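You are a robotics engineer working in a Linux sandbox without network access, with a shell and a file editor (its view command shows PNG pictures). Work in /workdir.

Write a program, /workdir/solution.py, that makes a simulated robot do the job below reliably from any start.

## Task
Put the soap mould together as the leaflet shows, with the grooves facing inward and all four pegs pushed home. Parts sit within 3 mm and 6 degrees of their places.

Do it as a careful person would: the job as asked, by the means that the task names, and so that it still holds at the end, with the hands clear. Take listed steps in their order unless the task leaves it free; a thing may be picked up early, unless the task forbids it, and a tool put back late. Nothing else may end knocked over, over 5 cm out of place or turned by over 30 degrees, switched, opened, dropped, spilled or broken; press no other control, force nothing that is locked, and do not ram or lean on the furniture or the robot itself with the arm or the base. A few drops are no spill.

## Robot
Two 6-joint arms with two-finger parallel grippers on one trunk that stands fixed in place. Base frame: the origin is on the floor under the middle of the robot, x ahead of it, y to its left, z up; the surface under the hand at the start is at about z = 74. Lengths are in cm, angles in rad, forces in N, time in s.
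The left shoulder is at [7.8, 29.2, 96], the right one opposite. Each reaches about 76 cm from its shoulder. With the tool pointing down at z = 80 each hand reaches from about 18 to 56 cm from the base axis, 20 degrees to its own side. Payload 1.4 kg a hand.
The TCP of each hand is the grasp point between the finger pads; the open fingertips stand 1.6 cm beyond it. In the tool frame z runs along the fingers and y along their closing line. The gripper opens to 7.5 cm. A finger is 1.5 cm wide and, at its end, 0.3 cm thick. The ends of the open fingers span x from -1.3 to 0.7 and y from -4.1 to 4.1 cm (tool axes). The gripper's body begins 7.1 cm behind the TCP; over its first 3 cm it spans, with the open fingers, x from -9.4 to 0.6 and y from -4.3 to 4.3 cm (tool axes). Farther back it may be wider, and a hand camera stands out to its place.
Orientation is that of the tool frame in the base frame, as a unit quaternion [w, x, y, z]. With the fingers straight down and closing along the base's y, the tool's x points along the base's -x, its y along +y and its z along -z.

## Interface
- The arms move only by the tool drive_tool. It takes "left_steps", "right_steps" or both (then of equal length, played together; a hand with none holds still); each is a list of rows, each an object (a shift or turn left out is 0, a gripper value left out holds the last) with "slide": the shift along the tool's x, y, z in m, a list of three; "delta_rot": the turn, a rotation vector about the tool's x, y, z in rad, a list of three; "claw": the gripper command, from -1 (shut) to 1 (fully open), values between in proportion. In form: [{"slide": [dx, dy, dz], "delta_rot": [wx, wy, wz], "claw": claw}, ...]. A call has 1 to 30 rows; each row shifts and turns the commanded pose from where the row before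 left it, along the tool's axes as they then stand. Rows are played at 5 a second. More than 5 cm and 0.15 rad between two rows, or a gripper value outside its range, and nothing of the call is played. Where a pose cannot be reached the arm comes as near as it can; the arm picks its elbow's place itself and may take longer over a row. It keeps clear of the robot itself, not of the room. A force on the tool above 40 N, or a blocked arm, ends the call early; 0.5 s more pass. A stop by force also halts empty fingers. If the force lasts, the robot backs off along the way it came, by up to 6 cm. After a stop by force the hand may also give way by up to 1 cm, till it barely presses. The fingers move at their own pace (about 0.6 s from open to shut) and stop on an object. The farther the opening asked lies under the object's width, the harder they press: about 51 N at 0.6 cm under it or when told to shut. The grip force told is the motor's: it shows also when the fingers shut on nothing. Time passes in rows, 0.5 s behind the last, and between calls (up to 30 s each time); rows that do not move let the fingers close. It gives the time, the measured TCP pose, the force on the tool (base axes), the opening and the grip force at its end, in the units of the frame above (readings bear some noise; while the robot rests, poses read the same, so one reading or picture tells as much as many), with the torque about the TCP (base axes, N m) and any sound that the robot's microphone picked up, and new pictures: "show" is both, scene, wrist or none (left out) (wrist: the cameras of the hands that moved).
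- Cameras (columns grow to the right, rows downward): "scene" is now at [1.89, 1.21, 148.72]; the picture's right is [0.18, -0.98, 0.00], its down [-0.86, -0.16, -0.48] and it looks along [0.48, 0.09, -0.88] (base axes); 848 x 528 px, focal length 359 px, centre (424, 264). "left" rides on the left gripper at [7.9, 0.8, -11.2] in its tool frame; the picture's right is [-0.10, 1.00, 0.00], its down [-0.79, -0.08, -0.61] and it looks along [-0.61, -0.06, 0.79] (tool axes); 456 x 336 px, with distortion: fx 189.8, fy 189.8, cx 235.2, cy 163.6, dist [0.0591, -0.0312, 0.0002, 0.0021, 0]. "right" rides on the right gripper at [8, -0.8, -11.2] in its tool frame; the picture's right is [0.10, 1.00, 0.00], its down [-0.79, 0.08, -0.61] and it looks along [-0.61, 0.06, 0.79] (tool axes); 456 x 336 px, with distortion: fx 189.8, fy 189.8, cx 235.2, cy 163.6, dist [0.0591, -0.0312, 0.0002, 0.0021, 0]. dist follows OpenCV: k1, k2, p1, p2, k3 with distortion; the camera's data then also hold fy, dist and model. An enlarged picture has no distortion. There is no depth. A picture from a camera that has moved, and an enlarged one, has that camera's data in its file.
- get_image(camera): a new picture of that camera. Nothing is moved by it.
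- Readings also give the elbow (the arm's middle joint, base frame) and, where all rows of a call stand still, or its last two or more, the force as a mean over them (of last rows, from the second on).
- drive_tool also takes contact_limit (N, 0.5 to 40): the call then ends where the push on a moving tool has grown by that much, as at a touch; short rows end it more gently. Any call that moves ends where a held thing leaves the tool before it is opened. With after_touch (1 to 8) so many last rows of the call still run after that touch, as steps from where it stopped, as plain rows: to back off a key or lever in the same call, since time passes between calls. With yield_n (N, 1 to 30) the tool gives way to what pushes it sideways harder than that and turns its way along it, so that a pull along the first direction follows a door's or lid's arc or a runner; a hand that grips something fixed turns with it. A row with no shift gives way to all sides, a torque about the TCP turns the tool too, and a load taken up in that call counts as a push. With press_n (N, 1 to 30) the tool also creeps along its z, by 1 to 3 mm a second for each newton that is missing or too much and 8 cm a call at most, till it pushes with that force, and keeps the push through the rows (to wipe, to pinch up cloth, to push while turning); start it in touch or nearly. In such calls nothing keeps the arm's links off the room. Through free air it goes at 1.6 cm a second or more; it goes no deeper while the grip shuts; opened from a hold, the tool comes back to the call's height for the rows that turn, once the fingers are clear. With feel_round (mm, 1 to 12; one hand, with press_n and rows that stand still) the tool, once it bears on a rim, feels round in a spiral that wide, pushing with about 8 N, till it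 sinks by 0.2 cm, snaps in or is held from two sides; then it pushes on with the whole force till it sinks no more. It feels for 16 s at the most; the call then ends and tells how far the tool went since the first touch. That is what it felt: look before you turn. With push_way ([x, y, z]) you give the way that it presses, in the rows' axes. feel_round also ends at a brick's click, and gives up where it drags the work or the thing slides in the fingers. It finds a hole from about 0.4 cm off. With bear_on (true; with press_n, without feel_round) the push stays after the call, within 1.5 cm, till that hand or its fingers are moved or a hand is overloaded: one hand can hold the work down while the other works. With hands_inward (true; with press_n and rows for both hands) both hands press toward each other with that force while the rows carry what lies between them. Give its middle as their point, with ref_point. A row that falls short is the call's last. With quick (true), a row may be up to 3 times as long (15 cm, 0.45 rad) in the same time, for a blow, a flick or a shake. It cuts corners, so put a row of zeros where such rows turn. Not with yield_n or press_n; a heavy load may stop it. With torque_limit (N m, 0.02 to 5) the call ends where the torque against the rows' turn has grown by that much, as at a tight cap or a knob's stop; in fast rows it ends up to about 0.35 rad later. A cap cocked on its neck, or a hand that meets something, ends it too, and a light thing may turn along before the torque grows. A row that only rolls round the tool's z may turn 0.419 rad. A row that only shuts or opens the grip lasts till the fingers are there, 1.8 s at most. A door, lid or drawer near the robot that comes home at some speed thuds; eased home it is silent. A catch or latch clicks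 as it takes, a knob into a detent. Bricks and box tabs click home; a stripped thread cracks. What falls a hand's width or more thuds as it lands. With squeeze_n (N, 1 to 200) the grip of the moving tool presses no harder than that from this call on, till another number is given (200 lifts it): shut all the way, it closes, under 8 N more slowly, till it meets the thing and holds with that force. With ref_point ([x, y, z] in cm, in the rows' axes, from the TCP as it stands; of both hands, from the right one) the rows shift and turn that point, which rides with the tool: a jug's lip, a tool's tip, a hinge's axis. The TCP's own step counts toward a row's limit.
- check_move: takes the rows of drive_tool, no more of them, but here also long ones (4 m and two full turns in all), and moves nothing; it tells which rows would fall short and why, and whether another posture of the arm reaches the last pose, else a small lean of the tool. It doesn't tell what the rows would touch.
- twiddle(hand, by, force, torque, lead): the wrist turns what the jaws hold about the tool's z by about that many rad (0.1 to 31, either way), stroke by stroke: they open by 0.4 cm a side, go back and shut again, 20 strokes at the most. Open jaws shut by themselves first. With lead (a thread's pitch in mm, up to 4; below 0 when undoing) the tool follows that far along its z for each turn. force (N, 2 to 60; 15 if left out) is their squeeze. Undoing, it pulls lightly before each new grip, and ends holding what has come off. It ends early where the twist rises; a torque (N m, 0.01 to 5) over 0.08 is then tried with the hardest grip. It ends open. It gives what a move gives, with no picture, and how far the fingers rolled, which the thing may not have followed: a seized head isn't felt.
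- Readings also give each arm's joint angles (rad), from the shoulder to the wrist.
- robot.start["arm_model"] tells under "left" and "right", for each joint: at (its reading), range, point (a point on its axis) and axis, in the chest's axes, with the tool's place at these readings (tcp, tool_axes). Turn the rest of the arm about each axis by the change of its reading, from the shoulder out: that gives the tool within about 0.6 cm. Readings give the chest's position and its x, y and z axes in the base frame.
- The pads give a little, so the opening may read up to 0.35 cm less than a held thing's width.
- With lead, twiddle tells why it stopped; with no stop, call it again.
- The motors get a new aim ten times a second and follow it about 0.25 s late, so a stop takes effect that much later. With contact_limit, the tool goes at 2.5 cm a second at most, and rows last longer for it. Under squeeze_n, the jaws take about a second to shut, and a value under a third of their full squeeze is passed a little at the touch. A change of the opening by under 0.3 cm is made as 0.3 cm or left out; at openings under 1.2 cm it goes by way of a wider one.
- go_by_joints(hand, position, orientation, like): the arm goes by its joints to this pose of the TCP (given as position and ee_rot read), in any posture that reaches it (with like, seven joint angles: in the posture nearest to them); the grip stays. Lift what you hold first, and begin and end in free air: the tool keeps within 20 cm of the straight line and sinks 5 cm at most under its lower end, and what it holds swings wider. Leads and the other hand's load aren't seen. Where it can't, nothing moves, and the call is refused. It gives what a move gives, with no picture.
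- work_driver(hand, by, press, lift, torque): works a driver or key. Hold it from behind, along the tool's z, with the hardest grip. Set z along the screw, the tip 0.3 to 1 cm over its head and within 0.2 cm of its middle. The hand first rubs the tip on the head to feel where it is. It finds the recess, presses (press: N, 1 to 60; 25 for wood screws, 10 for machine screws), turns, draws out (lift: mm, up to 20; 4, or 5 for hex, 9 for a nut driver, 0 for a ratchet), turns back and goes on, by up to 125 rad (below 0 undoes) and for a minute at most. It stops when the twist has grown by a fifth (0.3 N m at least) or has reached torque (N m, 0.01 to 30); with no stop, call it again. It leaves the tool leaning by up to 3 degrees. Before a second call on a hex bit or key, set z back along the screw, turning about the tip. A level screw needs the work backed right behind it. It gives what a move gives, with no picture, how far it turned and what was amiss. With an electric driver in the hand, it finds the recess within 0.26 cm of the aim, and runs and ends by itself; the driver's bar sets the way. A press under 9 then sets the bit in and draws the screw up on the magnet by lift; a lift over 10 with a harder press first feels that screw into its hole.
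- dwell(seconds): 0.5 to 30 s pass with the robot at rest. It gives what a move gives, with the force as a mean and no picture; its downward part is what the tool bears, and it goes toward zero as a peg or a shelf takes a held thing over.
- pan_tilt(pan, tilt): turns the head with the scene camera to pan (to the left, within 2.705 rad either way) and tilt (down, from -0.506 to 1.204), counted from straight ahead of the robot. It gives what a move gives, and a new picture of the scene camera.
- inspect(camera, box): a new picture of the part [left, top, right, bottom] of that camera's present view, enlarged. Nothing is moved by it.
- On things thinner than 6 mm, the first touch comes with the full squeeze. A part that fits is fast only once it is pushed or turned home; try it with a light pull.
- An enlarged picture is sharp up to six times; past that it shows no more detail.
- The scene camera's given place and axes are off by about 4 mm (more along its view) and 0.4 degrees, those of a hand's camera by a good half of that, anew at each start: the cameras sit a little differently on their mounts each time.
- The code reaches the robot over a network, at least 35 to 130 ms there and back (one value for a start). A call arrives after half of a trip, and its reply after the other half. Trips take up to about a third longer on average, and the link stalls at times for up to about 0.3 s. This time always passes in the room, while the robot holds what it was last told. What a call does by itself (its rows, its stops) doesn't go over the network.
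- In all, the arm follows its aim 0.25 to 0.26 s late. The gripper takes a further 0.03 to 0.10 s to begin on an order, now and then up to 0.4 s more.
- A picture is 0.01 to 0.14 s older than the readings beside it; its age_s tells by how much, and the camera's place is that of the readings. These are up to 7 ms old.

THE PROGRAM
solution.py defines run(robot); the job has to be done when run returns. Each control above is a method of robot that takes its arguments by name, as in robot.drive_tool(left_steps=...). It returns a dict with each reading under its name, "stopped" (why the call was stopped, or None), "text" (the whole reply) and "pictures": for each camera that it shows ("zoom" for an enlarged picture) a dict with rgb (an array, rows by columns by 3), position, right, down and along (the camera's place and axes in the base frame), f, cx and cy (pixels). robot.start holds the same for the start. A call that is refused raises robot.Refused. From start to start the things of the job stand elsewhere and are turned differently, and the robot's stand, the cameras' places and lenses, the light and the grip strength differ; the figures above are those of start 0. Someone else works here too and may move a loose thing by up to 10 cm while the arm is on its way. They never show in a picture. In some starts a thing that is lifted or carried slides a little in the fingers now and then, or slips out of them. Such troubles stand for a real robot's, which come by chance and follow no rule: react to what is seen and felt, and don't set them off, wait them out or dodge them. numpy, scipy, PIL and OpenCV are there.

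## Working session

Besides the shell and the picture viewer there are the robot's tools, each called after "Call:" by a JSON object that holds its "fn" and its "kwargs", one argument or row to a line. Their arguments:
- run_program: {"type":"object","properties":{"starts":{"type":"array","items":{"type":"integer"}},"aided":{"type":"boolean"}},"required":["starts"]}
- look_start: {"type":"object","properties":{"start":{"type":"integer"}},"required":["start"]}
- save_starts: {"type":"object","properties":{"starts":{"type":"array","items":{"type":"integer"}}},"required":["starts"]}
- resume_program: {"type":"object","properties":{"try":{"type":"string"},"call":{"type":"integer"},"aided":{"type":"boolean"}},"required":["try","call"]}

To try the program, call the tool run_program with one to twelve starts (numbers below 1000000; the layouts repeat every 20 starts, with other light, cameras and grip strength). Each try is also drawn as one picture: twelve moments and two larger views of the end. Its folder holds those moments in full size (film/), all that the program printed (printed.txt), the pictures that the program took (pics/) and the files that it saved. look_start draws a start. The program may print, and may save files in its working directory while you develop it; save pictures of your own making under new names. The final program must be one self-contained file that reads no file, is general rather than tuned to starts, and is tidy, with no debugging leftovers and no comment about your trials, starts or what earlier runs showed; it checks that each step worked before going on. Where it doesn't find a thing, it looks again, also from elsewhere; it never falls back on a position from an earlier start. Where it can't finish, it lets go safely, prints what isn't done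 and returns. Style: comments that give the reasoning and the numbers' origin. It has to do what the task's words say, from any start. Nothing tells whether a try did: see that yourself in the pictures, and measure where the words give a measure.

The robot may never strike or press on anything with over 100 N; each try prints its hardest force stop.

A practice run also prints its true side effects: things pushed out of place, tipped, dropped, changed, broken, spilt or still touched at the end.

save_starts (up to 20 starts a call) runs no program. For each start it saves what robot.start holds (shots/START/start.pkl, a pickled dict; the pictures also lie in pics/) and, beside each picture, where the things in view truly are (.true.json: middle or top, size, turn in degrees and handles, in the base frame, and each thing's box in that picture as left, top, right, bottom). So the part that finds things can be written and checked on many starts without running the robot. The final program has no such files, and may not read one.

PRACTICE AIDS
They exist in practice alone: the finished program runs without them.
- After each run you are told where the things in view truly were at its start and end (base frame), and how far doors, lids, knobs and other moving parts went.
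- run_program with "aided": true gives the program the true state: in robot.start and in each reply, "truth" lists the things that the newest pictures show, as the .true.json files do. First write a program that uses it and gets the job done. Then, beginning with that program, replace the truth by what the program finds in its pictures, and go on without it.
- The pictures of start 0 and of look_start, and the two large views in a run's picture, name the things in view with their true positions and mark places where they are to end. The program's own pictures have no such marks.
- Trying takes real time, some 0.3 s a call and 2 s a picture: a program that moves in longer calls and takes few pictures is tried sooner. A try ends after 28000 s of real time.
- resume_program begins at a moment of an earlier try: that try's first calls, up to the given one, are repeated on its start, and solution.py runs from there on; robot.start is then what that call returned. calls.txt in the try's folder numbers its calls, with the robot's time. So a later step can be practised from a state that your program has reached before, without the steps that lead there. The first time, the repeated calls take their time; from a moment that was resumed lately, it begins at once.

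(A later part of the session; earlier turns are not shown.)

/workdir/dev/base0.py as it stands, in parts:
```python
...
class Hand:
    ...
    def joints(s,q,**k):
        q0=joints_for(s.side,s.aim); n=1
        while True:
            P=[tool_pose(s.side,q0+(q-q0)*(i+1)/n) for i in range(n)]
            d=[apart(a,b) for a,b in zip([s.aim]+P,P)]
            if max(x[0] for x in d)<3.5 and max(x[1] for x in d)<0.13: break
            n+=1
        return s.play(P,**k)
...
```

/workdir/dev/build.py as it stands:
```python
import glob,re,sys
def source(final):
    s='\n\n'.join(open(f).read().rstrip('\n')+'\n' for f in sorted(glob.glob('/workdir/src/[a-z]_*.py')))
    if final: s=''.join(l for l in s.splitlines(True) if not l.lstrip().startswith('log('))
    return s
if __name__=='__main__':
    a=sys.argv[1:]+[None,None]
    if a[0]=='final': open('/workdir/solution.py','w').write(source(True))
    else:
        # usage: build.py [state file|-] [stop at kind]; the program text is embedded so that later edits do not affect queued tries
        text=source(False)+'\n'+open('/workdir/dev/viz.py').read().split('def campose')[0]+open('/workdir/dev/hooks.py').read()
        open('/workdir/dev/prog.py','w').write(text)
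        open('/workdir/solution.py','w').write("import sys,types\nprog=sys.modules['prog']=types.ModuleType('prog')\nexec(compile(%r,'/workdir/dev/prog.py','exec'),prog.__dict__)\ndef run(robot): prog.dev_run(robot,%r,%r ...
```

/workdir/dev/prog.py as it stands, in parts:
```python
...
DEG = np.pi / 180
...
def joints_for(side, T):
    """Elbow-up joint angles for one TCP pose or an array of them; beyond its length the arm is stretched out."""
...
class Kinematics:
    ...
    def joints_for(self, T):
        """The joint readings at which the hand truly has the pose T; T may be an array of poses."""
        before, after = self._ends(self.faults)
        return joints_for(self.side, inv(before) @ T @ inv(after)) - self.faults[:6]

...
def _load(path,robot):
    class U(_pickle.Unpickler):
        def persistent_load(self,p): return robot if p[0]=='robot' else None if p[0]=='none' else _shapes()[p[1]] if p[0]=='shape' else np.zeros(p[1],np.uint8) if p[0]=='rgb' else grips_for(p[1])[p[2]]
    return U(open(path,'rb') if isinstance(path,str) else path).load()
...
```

Call:
{"fn": "run_program", "kwargs": {
  "starts": [7],
  "aided": true
}}

```text
start 7: the program ran to its end; ended at 18 s after 191 calls; force stops 0; side effects: none; picture: runs/032_start7/film.png
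truly, at the start (base frame, cm): soap mould base middle [38.4, 7.2, 74.9], turned -89.0 degrees; mould end board middle [31.4, -15.2, 77.6], turned -102.0 degrees; mould side board middle [38.7, 57.4, 76.5], turned -177.0 degrees; long divider middle [40.5, 39.2, 77.1], turned 1.0 degrees; top batten middle [58.1, -1.8, 74.6], turned 98.0 degrees; mould end board middle [38.8, -22.0, 77.6], turned -88.0 degrees; mould side board middle [65.0, 28.5, 76.5], turned -174.0 degrees; long divider middle [40.4, 43.4, 77.1], turned 1.0 degrees; top batten middle [40.2, 50.1, 74.6], turned 4.0 degrees; short divider middle [37.0, -28.3, 77.1], turned -100.0 degrees; mould peg middle [51.8, -30.7, 78.2], turned -76.0 degrees; short divider middle [36.4, -32.0, 77.1], turned -100.0 degrees; short divider middle [35.7, -35.6, 77.1], turned -100.0 degrees; mould peg middle [53.6, -37.9, 78.2], turned -76.0 degrees; short divider middle [35.1, -39.3, 77.1], turned -100.0 degrees; mould peg middle [54.5, -41.5, 78.2], turned -76.0 degrees
truly, at the end (base frame, cm): soap mould base middle [38.4, 7.2, 74.9], turned -89.0 degrees; mould end board middle [31.4, -15.2, 77.6], turned -102.0 degrees; mould side board middle [38.7, 57.4, 76.5], turned -177.0 degrees; long divider middle [40.5, 39.2, 77.1], turned 1.0 degrees; top batten middle [58.1, -1.8, 74.6], turned 98.0 degrees; mould end board middle [38.8, -22.0, 77.6], turned -88.0 degrees; mould side board middle [65.0, 28.5, 76.5], turned -174.0 degrees; long divider middle [40.4, 43.4, 77.1], turned 1.0 degrees; top batten middle [40.2, 50.1, 74.6], turned 4.0 degrees; short divider middle [37.0, -28.3, 77.1], turned -100.0 degrees; mould peg middle [51.8, -30.7, 78.2], turned -76.0 degrees; short divider middle [36.4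, -32.0, 77.1], turned -100.0 degrees; short divider middle [35.7, -35.6, 77.1], turned -100.0 degrees; mould peg middle [53.6, -37.9, 78.2], turned -76.0 degrees; short divider middle [35.1, -39.3, 77.1], turned -100.0 degrees; mould peg middle [54.5, -41.5, 78.2], turned -76.0 degrees
every row is in reach
every row is in reach
q3 1.3
-0.9 .........
-0.6 .........
-0.3 .........
 0.0 .........
 0.3 .........
 0.6 .........
 0.9 .........
q3 1.42
-0.9 .........
-0.6 .........
-0.3 .........
 0.0 .........
 0.3 .........
 0.6 .........
 0.9 .........
q3 1.52
-0.9 .........
-0.6 .........
-0.3 .........
 0.0 .........
 0.3 .........
 0.6 .........
 0.9 .........
```

```bash
cd /workdir; python dev/build.py final; grep -c "holds the" runs/0[23]*/log.txt | grep -v ":0"; cd dev; cat > q.py <<'E'
from fall2 import *
out=[]
for d in sorted(glob.glob('/workdir/runs/031*')+glob.glob('/workdir/runs/025*')):
    best={}
    for f in sorted(glob.glob(d+'/pre*.pkl'))[:110]:
        h,arm,*_=prog._load(open(f,'rb'),R())
        if arm.joints[3]>best.get(arm.side,[0])[0]: best[arm.side]=(arm.joints[3],joints_for(arm.side,arm.aim)[3],arm.model.faults[3]/DEG,*arm.joints[[2,4,5]])
    out+=[(*v,d[-4:],k) for k,v in best.items() if v[1]>1.44]
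for o in sorted(out,key=lambda o:o[2]): print(np.array(o[:6]),*o[6:])
E
python q.py | tail -16
```

```text
runs/021_start43/log.txt:2
runs/023_start53/log.txt:1
runs/029_start2009/log.txt:1
runs/031_start3007/log.txt:4
[ 1.52  1.51 -3.77  0.5   0.28  1.5 ] rt71 left
[ 1.48  1.51 -3.7   0.49  0.28  1.5 ] 3011 left
[ 1.45  1.46 -0.06  0.89  0.04 -0.07] 3001 left
[ 1.44  1.45  0.95  0.46 -0.11 -0.7 ] 3006 right
[ 1.44  1.46  3.07  0.82  0.06 -0.52] rt63 left
```

```bash
cd /workdir; wc -l src/*.py; cat src/g_world.py
```

```text
   169 src/a_geom.py
   171 src/b_shape.py
   104 src/c_parts.py
   265 src/d_fit.py
   133 src/e_survey.py
   172 src/f_arm.py
   445 src/g_world.py
   405 src/h_plan.py
   425 src/i_hands.py
   225 src/j_job.py
  2514 total
# ---------------------------------------------------------------------------
# What is known of the table: the parts, the seats that can take them, and the
# looks that keep this up to date. The head stays still, so its camera is the
# reference for all places.
# ---------------------------------------------------------------------------

def flat_doubt(cm, deg):
    """Spreads of a thing that stands on a level face."""
    return doubt_of([cm, cm, 0.001], [0.01, 0.01, deg])


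class Part(Node):
    def __init__(self, kind, number=None):
        super().__init__(kind if number is None else f"{kind} {number}", np.eye(4), SHAPES[kind])
        self.kind, self.seat, self.found, self.fallen = kind, None, False, False
        self.mishaps = collections.Counter()    # by arm and grip

    def doubt(self, cm, deg):
        """Spreads of a loose thing. One that has fallen over may also be tilted, most of all about its length."""
        return doubt_of(1.3 * cm, [2.5 * deg, deg, deg]) if self.fallen else flat_doubt(cm, deg)

    @property
    def plainness(self):
        """How plainly its edges show beside those of the other things; a peg is dark, round and mostly shaded."""
        return 0.4 if self.kind == "peg" else 1.0

    @property
    def turns(self):
        """Turns about the upright axis that leave the part as it was."""
        return {"end board": [0.0], "side board": [0.0], "peg": np.arange(24) * 15 * DEG}.get(self.kind, [0.0, np.pi])


class Seat:
    """A place for one kind of part. Drawn out along `way` by `depth`, the part is just clear of it."""

    def __init__(self, name, kind, parent, local, depth=0.0, way=UP, holders=()):
        self.name, self.kind, self.parent, self.local = name, kind, parent, local
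        self.depth, self.way, self.holders = depth, np.array(way, float), holders
        self.part, self.risk = None, 0.0

    @property
    def nominal(self):
        return self.local if self.parent is None else self.parent.pose @ self.local

    @property
    def pose(self):
        """The nominal pose, following the boards that hold the part wherever their play has put them."""
        T = self.nominal
        holders = [seat for seat in self.holders if seat.part is not None]
        if not holders:
            return T
        x = np.array([apply(inv(T), seat.nominal[:3, 3])[0] * (len(holders) > 1) for seat in holders])
        shifts = np.array([apply(inv(T) @ seat.part.pose @ inv(seat.nominal) @ T, [at, 0, 3]) - [at, 0, 3]
                           for seat, at in zip(holders, x)])
        return T @ pose(shifts.mean(0) * [1, 1, 0], rot_z(shifts[:, 1] @ x / (x @ x + 1e-9)))

    @property
    def sideways(self):
        return not self.way[2]

    @property
    def approach(self):
        """Where a part comes down to before it enters. Side boards and pegs keep wide of what they have to pass."""
        passing = self.sideways or self.kind == "peg" and bool(self.holders)
        return self.way * (self.depth + 0.3) + ([0, -0.7, 0.4] if passing else [0, 0, 0.7])

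    @property
    def slack(self):
        """How far short of home a part may seem. A side board must let the pegs' points into their holes; a divider
        sinks by its own weight, and is hard to measure once it is down in the mould."""
        return 0.22 if self.sideways else 0.45 if "divider" in self.kind else 0.25

    def short_by(self, part):
        """How far the farther end of a part is from home; a side board is judged at the height of its holes."""
        reach = 7.4 if part.kind == "end board" else part.shape.bounds[1, 0]
        ends = apply(inv(self.pose) @ part.pose, [[s * reach, 0, 2.5 * self.sideways] for s in BOTH])
        return (ends @ self.way).max()

    def take(self, part):
        part.ride_on(self.parent)
        self.part, part.seat = part, self

    def release(self):
        self.part.ride_on(None)
        self.part.seat = None
        self.part = None


def mould_seats(base):
    """The seats of the mould, step by step as on the leaflet."""
    def seat(kind, x, y, z, quarters, depth, holders=(), way=UP):
        return Seat(f"{kind} at ({x:.0f}, {y:.0f})", kind, base, pose([x, y, z], rot_z(quarters * np.pi / 2)),
                    depth, way, holders)

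    floor = BASE_TOP - POCKET_DEPTH
    ends = [seat("end board", s * END_X, 0, floor, s, POCKET_DEPTH) for s in BOTH]
    sides = [seat("side board", 0, s * SIDE_Y, BASE_TOP, 1 + s, 3.6, ends, way=[0, -1, 0]) for s in BOTH]
    pegs = [seat("peg", s * END_X, t * PEG_Y, BASE_TOP, 1 + t, TENON_TOP - POCKET_DEPTH, [end])
            for s, end in zip(BOTH, ends) for t in BOTH]
    longs = [seat("long divider", 0, y, BASE_TOP, 0, 5.0, ends) for y in LONG_Y]
    shorts = [seat("short divider", x, 0, BASE_TOP, 1, 5.0, sides) for x in SHORT_X]
    battens = [seat("batten", 0, s * DOWEL_Y, floor + 5.58, 0, 1.62, ends) for s in BOTH]
    return [ends, sides, pegs, longs, shorts, battens]


# The level faces by which each thing is looked for: length, width, height above the table, material, and where
# the thing's own frame may lie relative to the face. Racks show best by the dividers in them.
CUES = {
    "base": [(33, 23, BASE_TOP, RED_WOOD, [pose()])],
    "long rack": [(24.6, 0.5, RACK_FLOOR + 5, WHITE, [pose([0, -y, 0]) for y in LONG_SLOTS]),
                  (14, 7.4, 1.95, RACK_WOOD, [pose()])],
    "short rack": [(15.4, 0.5, RACK_FLOOR + 5, WHITE, [pose([0, -y, 0]) for y in SHORT_SLOTS]),
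                   (14.3, 10, 1.95, RACK_WOOD, [pose(R=rot_z(np.pi / 2))])],
    "side board": [(31, 1.4, 5, BROWN_WOOD, [pose()])],
    "end board": [(22, 1.8, 4.8, PALE_WOOD, [pose()]), (14.8, 1.8, 5.58, PALE_WOOD, [pose()])],
    "batten": [(29, 2, 1.3, DARK_WOOD, [pose()])],
    "peg block": [(14, 3.6, BLOCK_TOP, RACK_WOOD, [pose(R=rot_z(np.pi / 2))])],
}
# Where the grooves of a board notch its top: places along it, distance from the middle, height.
NOTCHES = {"end board": (LONG_Y, 0.7, 5.58), "side board": (SHORT_X, 0.5, 5.0)}


def groove_sign(board, views):
    """Positive where the notches show on the side on which the board's pose has them, else negative."""
    places, y, z = NOTCHES[board.kind]
    marked = np.zeros(2)
    for view in views:
        for k, side in enumerate(BOTH):
            points = [[[x + along, side * y, z] for along in (-0.8, 0, 0.8)] for x in places]
            uv = view.pixels(apply(board.pose, points))[0]
            if view.shows(uv).all():
                before, notch, after = np.moveaxis(tint_of(view.colours(uv)) * [1, 3, 2], 1, 0)
                marked[k] += np.minimum(*np.linalg.norm([notch - before, notch - after], axis=2)).mean()
    return (marked[1] - marked[0]) / (marked.sum() + 0.05)


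Match = collections.namedtuple("Match", "merit support share pose")


class World:
    HEAD = 0.12, 1.0        # pan and tilt from which the whole table shows
    TILES = [(x, y, 77) for x in (35, 66) for y in (-32, 15, 62)]
    BORNE_OUT, PLAIN = 0.3, 0.45    # in its true place a thing has a support of 0.4 to 0.7, in a false one under 0.25

    def __init__(self, robot):
        self.robot = robot
        self.arms = [Arm(robot, side) for side in ("left", "right")]
        self.base = Part("base")
        self.stands = [Part(kind) for kind in ("long rack", "short rack", "peg block")]
        self.steps = mould_seats(self.base)
        self.parts = [Part(step[0].kind, k + 1) for step in self.steps for k in range(len(step))]
        self.slots = []
        for stand, kind, slots, floor, depth in zip(
                self.stands, ("long divider", "short divider", "peg"), (LONG_SLOTS, SHORT_SLOTS, SHORT_SLOTS),
                (RACK_FLOOR, RACK_FLOOR, BLOCK_FLOOR), (1.95, 1.95, BLOCK_TOP)):
            for y, part in zip(slots, self.of_kind(kind)):
                self.slots.append(Seat(f"{stand.kind} at {y:.0f}", kind, stand, pose([0, y, floor]), depth - floor))
                part.pose = self.slots[-1].pose
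                self.slots[-1].take(part)
        self.head = self.picture = self.table = self.map = self.record = None
        self.from_edge = self.from_other = np.full((1, 1), 99.0)
        self.levelled = False

    def of_kind(self, kind):
        return [part for part in self.parts if part.kind == kind]

    def group(self, thing):
        """A thing and all that rides on it."""
        return [other for other in [self.base] + self.stands + self.parts if thing in other.chain()]

    def play_in(self, thing, share=1.0):
        """Doubts about the parts in a stand. Its slots are 2.4 mm too wide, so a jolt leaves a divider leaning by 10
        degrees; its holes let a peg lean by 6."""
        return {part: share * (doubt_of([0.07, 0.07, 0.02], [3, 3, 0.01]) if part.kind == "peg" else
                               doubt_of([0.15, 0.08, 0.02], [6, 0.1, 0.4]))
                for part in self.parts if part.parent is thing and thing in self.stands}

    def holder(self, thing):
        """The arm that holds a thing, if any."""
        return next((arm for arm in self.arms if arm.hand in thing.chain()), None)

    def things(self):
        """All parts and stands whose places are known."""
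        return [thing for thing in [self.base] + self.stands + self.parts
                if self.holder(thing) or thing.chain()[-1].found]

    def bodies(self):
        return self.things() + [node for arm in self.arms for node in arm.body]

    # -- pictures -----------------------------------------------------------

    def turn_head(self):
        self.picture = self.robot.pan_tilt(pan=self.HEAD[0], tilt=self.HEAD[1])["pictures"]["scene"]
        self.head = Node("head camera", camera_pose(self.picture))
        view = View(self.picture, self.head, None, self.bare)
        view.measure_table()
        self.table = view.table

    def _enlarge(self, name, picture, camera, point, zoom):
        height, width = picture["rgb"].shape[:2]
        half = np.array([width, height]) / (2 * zoom)
        local = apply(inv(camera.pose), point)
        middle = local[:2] / max(local[2], 1) * picture["f"] + [picture["cx"], picture["cy"]]
        middle = np.clip(middle, half, [width, height] - half)
        box = np.r_[middle - half, middle + half].round().astype(int).tolist()
        return self.robot.inspect(camera=name, box=box)["pictures"]["zoom"]

    def head_view(self, point, f):
        """An enlarged picture from the head, centred on a point, with about this focal length."""
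        picture = self._enlarge("scene", self.picture, self.head, point, min(f / self.picture["f"], 6))
        camera = Node("zoom", inv(camera_pose(self.picture)) @ camera_pose(picture), parent=self.head)
        view = View(picture, camera, self.table, self.bare)
        view.measure_table()
        return view

    def hand_view(self, arm, point=(0, 0, 0), zoom=1.0):
        picture = self._enlarge(arm.side, arm.picture, arm.camera, point, zoom)
        camera = Node("zoom", inv(arm.reading @ arm.mount) @ camera_pose(picture), parent=arm.camera)
        view = View(picture, camera, arm.table, self.bare)
        if zoom == 1:
            view.measure_table()
            arm.table = view.table
        return view

    # -- surveys ------------------------------------------------------------

    def fit_alone(self, thing, views, cm, deg, starts=1):
        """Fit a loose thing, with what rides on it. Returns its support and the number of its visible marks."""
        group = self.group(thing)
        views = [view for view in views if view.shows(view.pixels(thing.pose[:3, 3])[0], 10)]
        if not views:
            return 0.0, 0
        others = [other for other in self.bodies() if other not in group]
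        # Until the head camera's place is refined, the table may seem a few millimetres too high or low.
        doubt = thing.doubt(cm, deg) if self.levelled else doubt_of([cm, cm, 0.3], [0.3, 0.3, deg])
        fit = Fit(views, group, group + others, {thing: doubt, **self.play_in(thing)}, starts, rounds=3, spacing=7)
        # The base tells by itself, whatever has become of the parts on it.
        support, count = max(fit.support(), fit.support(thing)) if thing is self.base else fit.support()
        return support * min(count / (30 * thing.plainness), 1) / thing.plainness**0.5, count

    def overlaps(self, thing):
        """Whether a thing in its present pose would be inside another one."""
        core = apply(thing.pose, thing.shape.bounds.mean(0) + np.outer(np.linspace(-0.3, 0.3, 7), [1, 0, 0])
                     * np.ptp(thing.shape.bounds, axis=0))
        return any(other.shape.gap(apply(inv(other.pose), core)).min() < 0.2
                   for other in self.things() if thing not in other.chain())

    def search_standing(self, thing, table_map):
        """Look for a thing all over the table, among the places that no other thing takes up. Returns its support."""
        group = self.group(thing)
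        best, kept = 0.0, [node.local for node in group]
        last, thing.fallen = kept, False
        for *face, frames in CUES.get(thing.kind, []):
            tried = 0
            for place in table_map.rectangles(*face):
                if best > self.PLAIN or tried > 5:
                    break
                for frame in frames:
                    for node, local in zip(group, last):
                        node.local = local
                    # What rides on a thing tells its ends apart; it will not have been turned right round.
                    thing.pose = min((place @ pose(R=rot_z(turn)) @ frame for turn in thing.turns),
                                     key=lambda T: apart(T, thing.pose)[1])
                    if not self.overlaps(thing):
                        tried += 1 / len(frames)
                        support, _ = self.fit_alone(thing, table_map.views, 0.6, 1.5, starts=12)
                        if support > best and not self.overlaps(thing):
                            best, kept = support, [node.local for node in group]
        for node, local in zip(group, kept):
            node.local = local
        if thing.kind in NOTCHES and groove_sign(thing, table_map.views) < 0:
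            thing.pose = thing.pose @ pose(R=rot_z(np.pi))
        return best

    def search_fallen(self, part, table_map):
        """Try a part in every attitude where its colour shows unaccounted for. Returns its support."""
        part.fallen, last, shape, obstacles = True, part.pose, part.shape, Obstacles(self, [part])
        middle, length = shape.bounds.mean(0), np.ptp(shape.bounds, axis=0).max()
        rolls = [rot_y(np.pi / 2)] if part.kind == "peg" else [rot_x(roll) for roll in np.arange(-120, 121, 30) * DEG]

        def rested(patch, poses):
            # One camera tells distance badly, but a part has to rest on something.
            return [rest for T in poses for rest in obstacles.rests(T, shape, patch.eye)]

        def guesses(patch, slope):
            attitudes = [rot_y(slope * DEG) @ rot_z(turn) @ R for turn in (0, np.pi) for R in rolls]
            poses = [patch.place @ pose(R=R) @ pose(-middle) for R in attitudes + [np.eye(3)] * (part.kind == "peg")]
            poses = rested(patch, [patch.aligned(shape, T) for T in poses])
            return sorted((patch.aligned(shape, T) for T in poses), key=lambda T: -patch.share(shape, T))[:16]

        def fitted(patch, T, cm, deg):
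            part.pose = T
            support, count = self.fit_alone(part, table_map.views, cm, deg, starts=20)
            T = part.pose
            share = patch.share(shape, T) * (obstacles.room_for_part(T, shape) > -0.8)
            # A board's plain back matches its grooved face too, so it is the sum of what is borne out that counts.
            merit = (support - 0.15) * count * share * (1 - 0.02 * apart(last, T)[1]) * (share > 0.45)
            return Match(merit if obstacles.bears(T, shape) else merit / 2, support, share, T)

        # The chart may fall 2 cm short of the rim of a thing that is no part.
        patches = table_map.patches(shape.material, self.bodies(), functools.partial(self.bare, margin=2))
        best = Match(0.0, 0.0, 0.0, last)
        for slope, patch in itertools.product((0, -20, 20), patches):
            if patch.length > 0.35 * length and best.support * best.share < self.PLAIN:
                rough = sorted((fitted(patch, T, 0.5, 3) for T in guesses(patch, slope)), key=lambda match: -match.merit)
                fine = [fitted(patch, T, 0.3, 2) for T in rested(patch, [match.pose for match in rough[:5]])]
                log("fallen", slope, *[f"{m.merit:.0f}/{m.support:.2f}/{m.share:.2f}/{apply(m.pose, middle)[2]:.1f}/{tilt_of(m.pose) / DEG:.0f}" for m in sorted(fine, key=lambda m: -m.merit)[:4]])
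                best = max([best] + fine, key=lambda match: match.merit)
        if best.merit:
            part.pose = min(rested(patches[0], [best.pose]), key=lambda rest: abs(rest - best.pose)[2, 3])
        # Against a ground of its own hue a part has faint edges, but its outline still tells.
        return max(best.support, 0.65 * best.share)

    def search_seats(self, part, views, least):
        """Look for a part in the empty seats of its kind, where it may have fallen back in. Returns whether it shows
        in one with at least that support."""
        last = part.pose
        for seat in self.slots + sum(self.steps, []):
            if seat.kind == part.kind and seat.part is None and seat.parent.found:
                part.pose = seat.pose
                seat.take(part)
                doubt = self.play_in(seat.parent).get(part, doubt_of(0.1, 1))
                support, count = Fit(views, [part], self.bodies(), {part: doubt}, starts=20).support()
                log("in seat?", seat.name, support, count)
                if support > least * part.plainness**0.5 and count > 10:
                    return True
                seat.release()
        part.pose = last
        return False

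    def search(self, thing, table_map):
        last = thing.pose
        support = self.search_standing(thing, table_map)
        if support < self.PLAIN and thing in self.parts and self.record is not None:
            standing, thing.pose = thing.pose, last
            fallen = self.search_fallen(thing, table_map)
            if fallen < support + 0.05:
                thing.pose, thing.fallen = standing, False
            support = max(support, fallen)
            if self.search_seats(thing, table_map.views, max(self.BORNE_OUT, 0.8 * support)):
                support, thing.fallen = 1.0, False
        thing.found = support > self.BORNE_OUT
        if not thing.found:
            thing.pose = last
        log("search", thing.name, support, thing.fallen, thing.pose[:3, 3], yaw_of(thing.pose) / DEG, tilt_of(thing.pose) / DEG)

    def search_all(self, table_map):
        for thing in self.loose():
            if not thing.found:
                self.search(thing, table_map)

    def lose(self, part):
        """The part is not where it was thought to be."""
        if part.seat is not None:
            part.seat.release()
        part.ride_on(None)
        part.found = False

    def loose(self):
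        """The things that stand on the table by themselves, the large ones first."""
        things = [thing for thing in [self.base] + self.stands + self.parts if thing.parent is None]
        return sorted(things, key=lambda thing: [*CUES, thing.kind].index(thing.kind))

    def survey(self):
        """Find everything anew that is no longer in its last known place. The arms must be out of the way."""
        self.map = TableMap([self.head_view(point, 1100) for point in self.TILES], self.record)
        for thing in self.loose():
            thing.found = thing.found and self.fit_alone(thing, self.map.views, 0.3, 1, starts=8)[0] > self.BORNE_OUT
        self.search_all(self.map)
        if not self.levelled:
            self.level()
            self.search_all(self.map)
            self.chart()
        elif all(thing.found and not thing.fallen for thing in self.loose()):
            self.chart()

    def examine(self):
        """Measure the mounted parts one by one. Those that are gone leave their seats; returns those not home."""
        mounted, proud = self.group(self.base)[1:], []
        views = [self.head_view(apply(self.base.pose, [s * 7.5, t * 5.5, 5]), 2200)
                 for s, t in itertools.product(BOTH, BOTH) if mounted]
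        self.fit_alone(self.base, views, 0.1, 0.4)
        for part in mounted:
            seat = part.seat
            part.pose = seat.pose
            doubt = doubt_of([0.07, 0.3, 0.02], [1, 0.1, 1]) if seat.sideways else doubt_of([0.06, 0.05, 0.3], [0.7, 1, 0.2])
            for share in (1, 4):
                # The wide search is only for a part that the narrow one does not find.
                support, count = Fit(views, [part], self.bodies(), {part: doubt * share}, starts=20 * share).support()
                if support > 0.2 * part.plainness:
                    break
            log("examined", part.name, support, count, seat.short_by(part), own_step(seat.pose, part.pose))
            if support < 0.15 * part.plainness and count > 10:
                # It may only be hard to see; it counts as gone if it shows somewhere else.
                self.lose(part)
                self.search(part, self.map)
                if not part.found:
                    part.pose = seat.pose
                    seat.take(part)
            elif seat.short_by(part) > min(seat.slack, 0.3):
                proud.append(part)
        return proud

    def level(self):
        """Everything stands on the table, which fixes the head camera's height and lean."""
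        found = [thing for thing in self.loose() if thing.found]
        if len(found) < 4:
            raise Trouble("too few of the parts show on the table")
        eye = self.head.pose[:3, 3]
        for thing in found:
            p = thing.pose[:3, 3]
            thing.pose = pose(eye + (p - eye) * (TABLE_Z - eye[2]) / (p[2] - eye[2]), rot_z(yaw_of(thing.pose)))
        doubts = {thing: flat_doubt(0.5, 1) for thing in found}
        Fit(self.map.views, self.things(), self.bodies(), {self.head: doubt_of(0.4, 0.4), **doubts}, rounds=5)
        self.map.layers.clear()
        self.levelled = True

    def chart(self):
        """Chart the table top in cells of 1 cm: how far each is from its edge and from things that are no parts."""
        step = self.map.PX
        xy = self.map.xy[::step, ::step]
        tint = cv2.blur(self.map.tints(0), (step, step))[::step, ::step]
        green = (abs(tint - [-0.3, 0, 0]) < [0.55, 0.085, 0.12]).all(-1) & self.map.tints(0)[::step, ::step].any(-1)
        eye = self.head.pose[:3, 3]
        rays = unit(np.dstack([xy, np.full(xy.shape[:2], TABLE_Z)]).reshape(-1, 3) - eye)
        hidden = look_along(eye, rays, self.bodies())[1].reshape(green.shape)
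        parts = ((hidden != TABLE) & (hidden != ROBOT)).astype(np.uint8)
        # The table's legs are green too, but narrow.
        top = cv2.morphologyEx(green | cv2.dilate(parts, np.ones((3, 3))), cv2.MORPH_OPEN, np.ones((9, 9)),
                               borderValue=0)
        _, labels, sizes, _ = cv2.connectedComponentsWithStats(top)
        outline = cv2.convexHull(np.argwhere(labels == 1 + sizes[1:, -1].argmax())[:, ::-1])
        top = cv2.fillConvexPoly(np.zeros_like(top), outline, 1)
        bare = cv2.medianBlur(green.astype(np.uint8), 3)
        other = top & (1 - cv2.dilate(bare | (hidden != TABLE), np.ones((3, 3))))
        other = cv2.dilate(cv2.medianBlur(other, 3), np.ones((3, 3)))
        self.from_edge, self.from_other = (cv2.distanceTransform(free, cv2.DIST_L2, 5) for free in (top, 1 - other))
        self.record = self.map.record(self.bodies())

    def bare(self, points, margin=0.0):
        return np.minimum(self.charted(self.from_edge, points), self.charted(self.from_other, points)) > margin

    def charted(self, chart, points):
        cell = np.clip((points[..., :2] - TableMap.LOW).round().astype(int), 0, np.array(chart.shape) - 1)
        return chart[cell[..., 0], cell[..., 1]]
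```

```bash
cd /workdir; cat src/j_job.py; cat src/c_parts.py
```

```text
# ---------------------------------------------------------------------------
# The job: the leaflet's steps in their order, and what to do when one fails.
# ---------------------------------------------------------------------------

class Job:
    PATIENCE = 8            # troubles put up with over any one part before the job is given up
    BASE_X = 38, 43.5       # with its middle this far ahead, both side boards are in easy reach
    AWKWARD = 12.5          # a batten's route that costs more is worth a pull

    def __init__(self, robot):
        self.robot, self.world = robot, World(robot)
        self.hands = Handling(self.world)
        self.surveyed = self.arranged = False
        self.pulls, self.presses = collections.Counter(), collections.Counter()
        self.busy_with, self.proud = None, []

    def open_seats(self):
        """The empty seats of the first step that is not finished."""
        empty = ([seat for seat in step if seat.part is None] for step in self.world.steps)
        return next((seats for seats in empty if seats), [])

    def run(self):
        troubles = collections.Counter()
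        while max(troubles.values(), default=0) <= self.PATIENCE:
            try:
                if self.advance():
                    break
            except Exception as trouble:
                # Whatever went wrong, the way on is to look at the table afresh.
                print("Trouble:", trouble)
                log("TROUBLE", trouble, "" if isinstance(trouble, Trouble) else _tb.format_exc())
                troubles[len(self.world.group(self.world.base))] += 1
                self.surveyed = False
        self.finish()

    def wanted(self, arm):
        """Whether to go on with the arm's load: its turn has come, and the grip on it has not failed twice."""
        return any(seat.kind == arm.load.kind for seat in self.open_seats()) and arm.load.mishaps[arm, arm.grip.name] < 2

    def advance(self):
        """Do the next thing. Returns whether the mould is finished."""
        world, hands = self.world, self.hands
        log(self)
        strangers = [arm for arm in world.arms if not arm.acquainted]
        carrier = next((arm for arm in world.arms if arm.load is not None), None)
        to_press = [part for part in self.proud if self.presses[part] < 2]
        if not self.surveyed:
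            self.take_stock()
        elif strangers:
            hands.get_acquainted(strangers[0])
        elif carrier and not self.wanted(carrier):
            self.set_down(carrier)
        elif not carrier and to_press:
            self.press_home(to_press[0])
        elif not carrier and not self.arranged:
            self.arranged = not self.arrange()
        elif self.open_seats():
            seats = self.open_seats()
            self.next_hop()
            # Each step of the leaflet is checked before the next one covers it.
            self.surveyed &= any(seat.part is None for seat in seats)
            hands.wary = True
        else:
            return True
        return False

    def take_stock(self):
        """Get the hands out of the way and see where everything is."""
        world, hands = self.world, self.hands
        for arm in world.arms:
            if arm.lost_load:
                world.lose(arm.load)
                arm.load = None
            if arm.load is None and arm not in hands.parked and arm.gap < 2:
                arm.set_opening(2)
            hands.park(arm)
        if world.head is None:
            world.turn_head()
        world.survey()
        hands.wary = False
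        if not world.base.found:
            hands.look_round()
        if not world.base.found:
            raise Trouble("the base does not show")
        self.proud = world.examine()
        self.surveyed, self.arranged = True, False

    # -- bringing things within reach -----------------------------------------

    def batten_cost(self, batten):
        routes = [Planner(self.world, batten, seat, built=True).route(relays=False)
                  for seat in self.world.steps[-1] if seat.part is None]
        return min([route[0].cost for route in routes if route], default=99)

    def pull_batten(self, batten):
        """Pull a batten to where it is easier to take. Returns whether there was such a pull."""
        here, rated = batten.pose, []
        for pull in pulls_for(self.world, batten, 9) if self.pulls[batten] < 3 else []:
            # The outcome is not certain, so it is rated a centimetre early too.
            costs = []
            for place in [pull.outcome(pull.distance - early) for early in (0, 1)]:
                batten.pose = place
                costs.append(self.batten_cost(batten))
            batten.pose = here
            rated.append((np.mean(costs) + pull.pitch * 3 - pull.distance / 10 + abs(pull.roll), pull))
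        if rated:
            pull = min(rated, key=lambda found: found[0])[1]
            log("PULL", batten.name, pull.arm.side, pull.along, pull.pitch / DEG, "roll", pull.roll, pull.distance, min(r[0] for r in rated))
            self.pulls[batten] += 1
            self.surveyed = self.hands.pull(pull)
        return bool(rated)

    def arrange(self):
        """Pull the base or a batten nearer, best before the mould is in the way. Returns whether one was pulled."""
        world = self.world
        awkward = [part for part in world.of_kind("batten") if part in world.loose() and part.found and not part.fallen
                   and self.pulls[part] < 3 and self.batten_cost(part) > self.AWKWARD]
        ahead = world.base.pose[0, 3]
        bare = len(world.group(world.base)) == 1
        if bare and self.pulls[world.base] < 2 and (ahead > self.BASE_X[1] or awkward and not self.pulls):
            pull = max(pulls_for(world, world.base, min(ahead - self.BASE_X[0], 8)), default=None,
                       key=lambda pull: pull.distance - pull.pitch)
            if pull is not None:
                log("PULL base", pull.arm.side, pull.pitch / DEG, pull.distance)
                self.pulls[world.base] += 1
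                self.surveyed = self.hands.pull(pull)
                return True
        return any(self.pull_batten(batten) for batten in awkward)

    # -- mounting -------------------------------------------------------------

    @staticmethod
    @contextlib.contextmanager
    def trying(hop):
        """A grip counts against itself until it has worked, so that a failed plan is not made again and again."""
        hop.part.mishaps[hop.arm, hop.grip.name] += 1
        yield
        hop.part.mishaps[hop.arm, hop.grip.name] -= 1

    def best_route(self, parts, seats, margin):
        """The seat that is hardest to serve comes first, while the others are still free to set a part down in."""
        best = [min(filter(None, (Planner(self.world, part, seat, margin).route() for part in parts)),
                    key=lambda route: route[0].cost, default=None) for seat in seats]
        return max(filter(None, best), key=lambda route: route[0].cost, default=None)

    def next_hop(self):
        world, seats = self.world, self.open_seats()
        held = [arm.load for arm in world.arms if arm.load is not None]
        if self.busy_with is not None and self.busy_with[1].part is None and self.busy_with[0] in world.things():
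            parts, seats = [self.busy_with[0]], [self.busy_with[1]]
        else:
            parts = held or [part for part in world.of_kind(seats[0].kind)
                             if part in world.things() and part.parent is not world.base]
        route = self.best_route(parts, seats, 0.4) or self.best_route(parts, seats, 0.15)
        if route is None:
            self.busy_with = None
            if any(self.stand_up(part, seats[0]) for part in parts if part.fallen):
                return
            if held:
                return self.set_down(world.holder(held[0]))
            if seats[0].kind == "batten" and any(self.pull_batten(part) for part in parts if not part.fallen):
                return
            self.hands.look_round()
            raise Trouble(f"no {seats[0].kind} can be brought to its place")
        hop = route[0]
        log("HOP", hop.part.name, hop.arm.side, hop.grip.name, "->", hop.seat.name, hop.cost, len(route))
        self.busy_with = hop.part, route[-1].seat
        with self.trying(hop):
            if not held:
                self.hands.take(hop)
            home = self.hands.put(hop)
        if not home and hop.seat.parent is world.base:
            self.press_home(hop.part)

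    def stand_up(self, part, seat):
        """Get a part that has fallen over into a hand, upright. Returns whether there was a way."""
        plans = (Handover(self.world, part, seat, margin) for margin in (0.3, 0.1, -0.1))
        plan = next((plan for plan in plans if plan.plan()), None)
        if plan is not None:
            log("HANDOVER", part.name, plan.margin, plan.give.arm.side, plan.give.grip.name, "->", plan.take.grip.name, plan.take.start / DEG, plan.take.cost, plan.place[:3, 3], yaw_of(plan.place) / DEG, tilt_of(plan.place) / DEG)
            with self.trying(plan.give), self.trying(plan.take):
                self.hands.hand_over(plan)
            part.fallen = False
        return plan is not None

    def press_home(self, part):
        route = Planner(self.world, part, part.seat).route(relays=False)
        self.presses[part] += 1
        log("PRESS", part.name, len(route))
        if route:
            self.surveyed = False
            self.hands.press_home(route[0]._replace(turn=route[0].start))

    # -- ending ---------------------------------------------------------------

    def set_down(self, arm):
        """Stand the arm's load somewhere safe, or else lay it on the bare table."""
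        part = arm.load
        seats = [seat for seat in spare_seats(self.world, part) if seat.parent is not self.world.base]
        routes = (Planner(self.world, part, seat).route(relays=False) for seat in seats * (not arm.grip.flat))
        route = min(itertools.islice(filter(None, routes), 10), key=lambda route: route[0].cost, default=None)
        log("SET DOWN", part.name, route and route[0].seat.name)
        self.surveyed = False
        if route and part.mishaps[arm, arm.grip.name] < 4:
            part.mishaps[arm, arm.grip.name] += 1
            self.hands.put(route[0])
        else:
            self.hands.lay_down(arm)

    def finish(self):
        """Let go, get the hands clear and say what is left undone."""
        for arm in self.world.arms:
            for step in (self.set_down, self.hands.lay_down):
                    if arm.load is not None and not arm.lost_load:
                        step(arm)
                self.hands.park(arm)
        undone = [seat.name for seat in sum(self.world.steps, []) if seat.part is None or seat.part in self.proud]
        if undone or not self.surveyed:
            print("Not done:", ", ".join(undone) or "the last check of the mould")


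def run(robot):
    Job(robot).run()
# ---------------------------------------------------------------------------
# The parts. Each has x along its length, grooves facing +y and its origin in
# the middle of its underside. The sizes were measured by fitting these models
# to enlarged pictures.
# ---------------------------------------------------------------------------

BASE_TOP, POCKET_DEPTH = 1.8, 0.6
END_X, SIDE_Y = 12.92, 8.1             # middles of the mounted end and side boards
LONG_Y, SHORT_X = (-2.555, 2.555), (-7.368, -2.456, 2.456, 7.368)
PEG_Y, DOWEL_Y = 9.32, 5.1
TENON_TOP = 4.08                       # above the end board's underside
RACK_FLOOR, BLOCK_FLOOR, BLOCK_TOP = 0.6, 0.5, 2.75
SHORT_SLOTS, LONG_SLOTS = (-5.55, -1.85, 1.85, 5.55), (-2.1, 2.1)
BOTH = (-1, 1)


def end_board():
    shape = Shape(PALE_WOOD).blocks(
        [box(-7.41, 7.41, -0.9, 0.9, 0, 5.58), box(-10.59, 10.59, -0.9, 0.9, 2.1, TENON_TOP)],
        [box(x - 0.325, x + 0.325, 0.5, 1, -1, 6) for x in LONG_Y])
    for s in BOTH:
        root = corners(box(s * 10.59, s * 10.59, -0.9, 0.9, 2.1, TENON_TOP))[[0, 1, 3, 2]]
        tip = corners(box(s * 11, s * 11, -0.68, 0.68, 2.31, 3.87))[[0, 1, 3, 2]]
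        shape.hull(np.vstack([root, tip])).loop(tip).edges.extend(np.stack([root, tip], 1))
        shape.bore(s * PEG_Y, 0, TENON_TOP, 0.5)
        shape.turned(s * DOWEL_Y, 0, [(5.58, 0.42), (6.6, 0.42), (7.2, 0.25)], [2])
    return shape.done()


def rack(length, slots):
    width = slots[-1] + 1.58
    return Shape(RACK_WOOD).blocks([box(-length / 2, length / 2, -width, width, 0, 1.95)],
                                   [box(-9, 9, y - 0.37, y + 0.37, RACK_FLOOR, 3) for y in slots]).done()


def peg_block():
    shape = Shape(RACK_WOOD).blocks([box(-1.8, 1.8, -7, 7, 0, BLOCK_TOP)])
    for y in SHORT_SLOTS:
        shape.bore(0, y, BLOCK_TOP, 0.55)
    return shape.done()


SHAPES = {
    "base": Shape(RED_WOOD).blocks(
        [box(-16.5, 16.5, -11.5, 11.5, 0, BASE_TOP)],
        [box(s * END_X - 0.96, s * END_X + 0.96, -7.49, 7.49, BASE_TOP - POCKET_DEPTH, 2) for s in BOTH]).done(),
    "end board": end_board(),
    "side board": Shape(BROWN_WOOD).blocks(
        [box(-15.5, 15.5, -0.7, 0.7, 0, 5)],
        [box(x - 0.325, x + 0.325, 0.3, 1, -1, 6) for x in SHORT_X]
        + [box(s * END_X - 0.99, s * END_X + 0.99, -1, 1, 1.42, 3.6) for s in BOTH]).done(),
    "peg": Shape(DARK_WOOD).turned(
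        0, 0, [(0, 0.24), (0.55, 0.425), (5.6, 0.425), (5.6, 0.8), (7.19, 0.8), (7.4, 0.6)], [0, 3, 5]).done(),
    "long divider": Shape(WHITE).blocks(
        [box(-12.3, 12.3, -0.235, 0.235, 0, 5)], [box(x - 0.35, x + 0.35, -1, 1, 2.43, 6) for x in SHORT_X], False).done(),
    "short divider": Shape(WHITE).blocks(
        [box(-7.7, 7.7, -0.235, 0.235, 0, 5)], [box(x - 0.35, x + 0.35, -1, 1, -1, 2.57) for x in LONG_Y], False).done(),
    "batten": Shape(DARK_WOOD).blocks([box(-14.5, 14.5, -1, 1, 0, 1.3)])
    .bore(-END_X, 0, 1.3, 0.49).bore(END_X, 0, 1.3, 0.49).done(),
    "long rack": rack(14, LONG_SLOTS),
    "short rack": rack(10, SHORT_SLOTS),
    "peg block": peg_block(),
}


# ---------------------------------------------------------------------------
# The robot's own shape, read off pictures of it: good to a millimetre at the
# fingertips and to about a centimetre up the arm.
# ---------------------------------------------------------------------------

FINGER_FRONT = 0.67
FINGER_SECTIONS = (   # z, back edge in x, thickness
    (1.6, -0.39, 0.28), (0.6, -1.36, 0.47), (-0.6, -2.21, 0.65), (-2.0, -3.11, 1.13),
    (-4.3, -6.3, 2.15), (-5.4, -9.4, 2.5), (-7.2, -9.4, 2.5))


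def finger(side):
    """One finger, with its pad in the plane y = 0 and its back toward side * y."""
    shape = Shape(ROBOT)
    cuts = [corners(box(back, FINGER_FRONT, 0, side * thick, z, z)) for z, back, thick in FINGER_SECTIONS]
    for a, b in zip(cuts, cuts[1:]):
        shape.hull(np.vstack([a, b]))
    # Its outline as the hand's camera sees it: down the outer front edge, round the tip, up the pad's back edge.
    near_tip = FINGER_SECTIONS[:4]
    outline = np.array([(FINGER_FRONT, side * thick, z) for z, _, thick in near_tip[::-1]]
                       + [(FINGER_FRONT, 0, near_tip[0][0])] + [(back, 0, z) for z, back, _ in near_tip])
    shape.edges.extend(np.stack([outline[:-1], outline[1:]], 1))
    return shape.done()


def link(*boxes):
    shape = Shape(ROBOT)
    for b in boxes:
        shape.blocks([b])
    return shape


FINGERS = {side: finger(side) for side in BOTH}
PALM = link(box(-9.4, 0.7, -4.3, 4.3, -9.2, -6.3), box(7, 9.9, -2.1, 2.1, -13.2, -10.2),
            box(-2, 8, -1.5, 1.5, -12.7, -11.4), box(-9.4, -6, -2, 2, -11.5, -9)
            ).hull(np.vstack([ring(-4.4, 0, -9, 3.1, 8), ring(-4.4, 0, -17, 3.1, 8)])).done()
WRIST = link(box(-4, 4, -4.2, 4.2, -3.8, 10.5), box(-9.5, -4, -3.4, 3.4, 2, 11)).done()
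FOREARM_LINK = link(box(-4.5, 4.5, -3.8, 3.8, 4, FOREARM), box(-6, 5, -5.5, 5.5, -4.5, 7)).done()
UPPER_LINK = link(box(-4, 4, -5, 5, -4, UPPER_ARM)).done()
```

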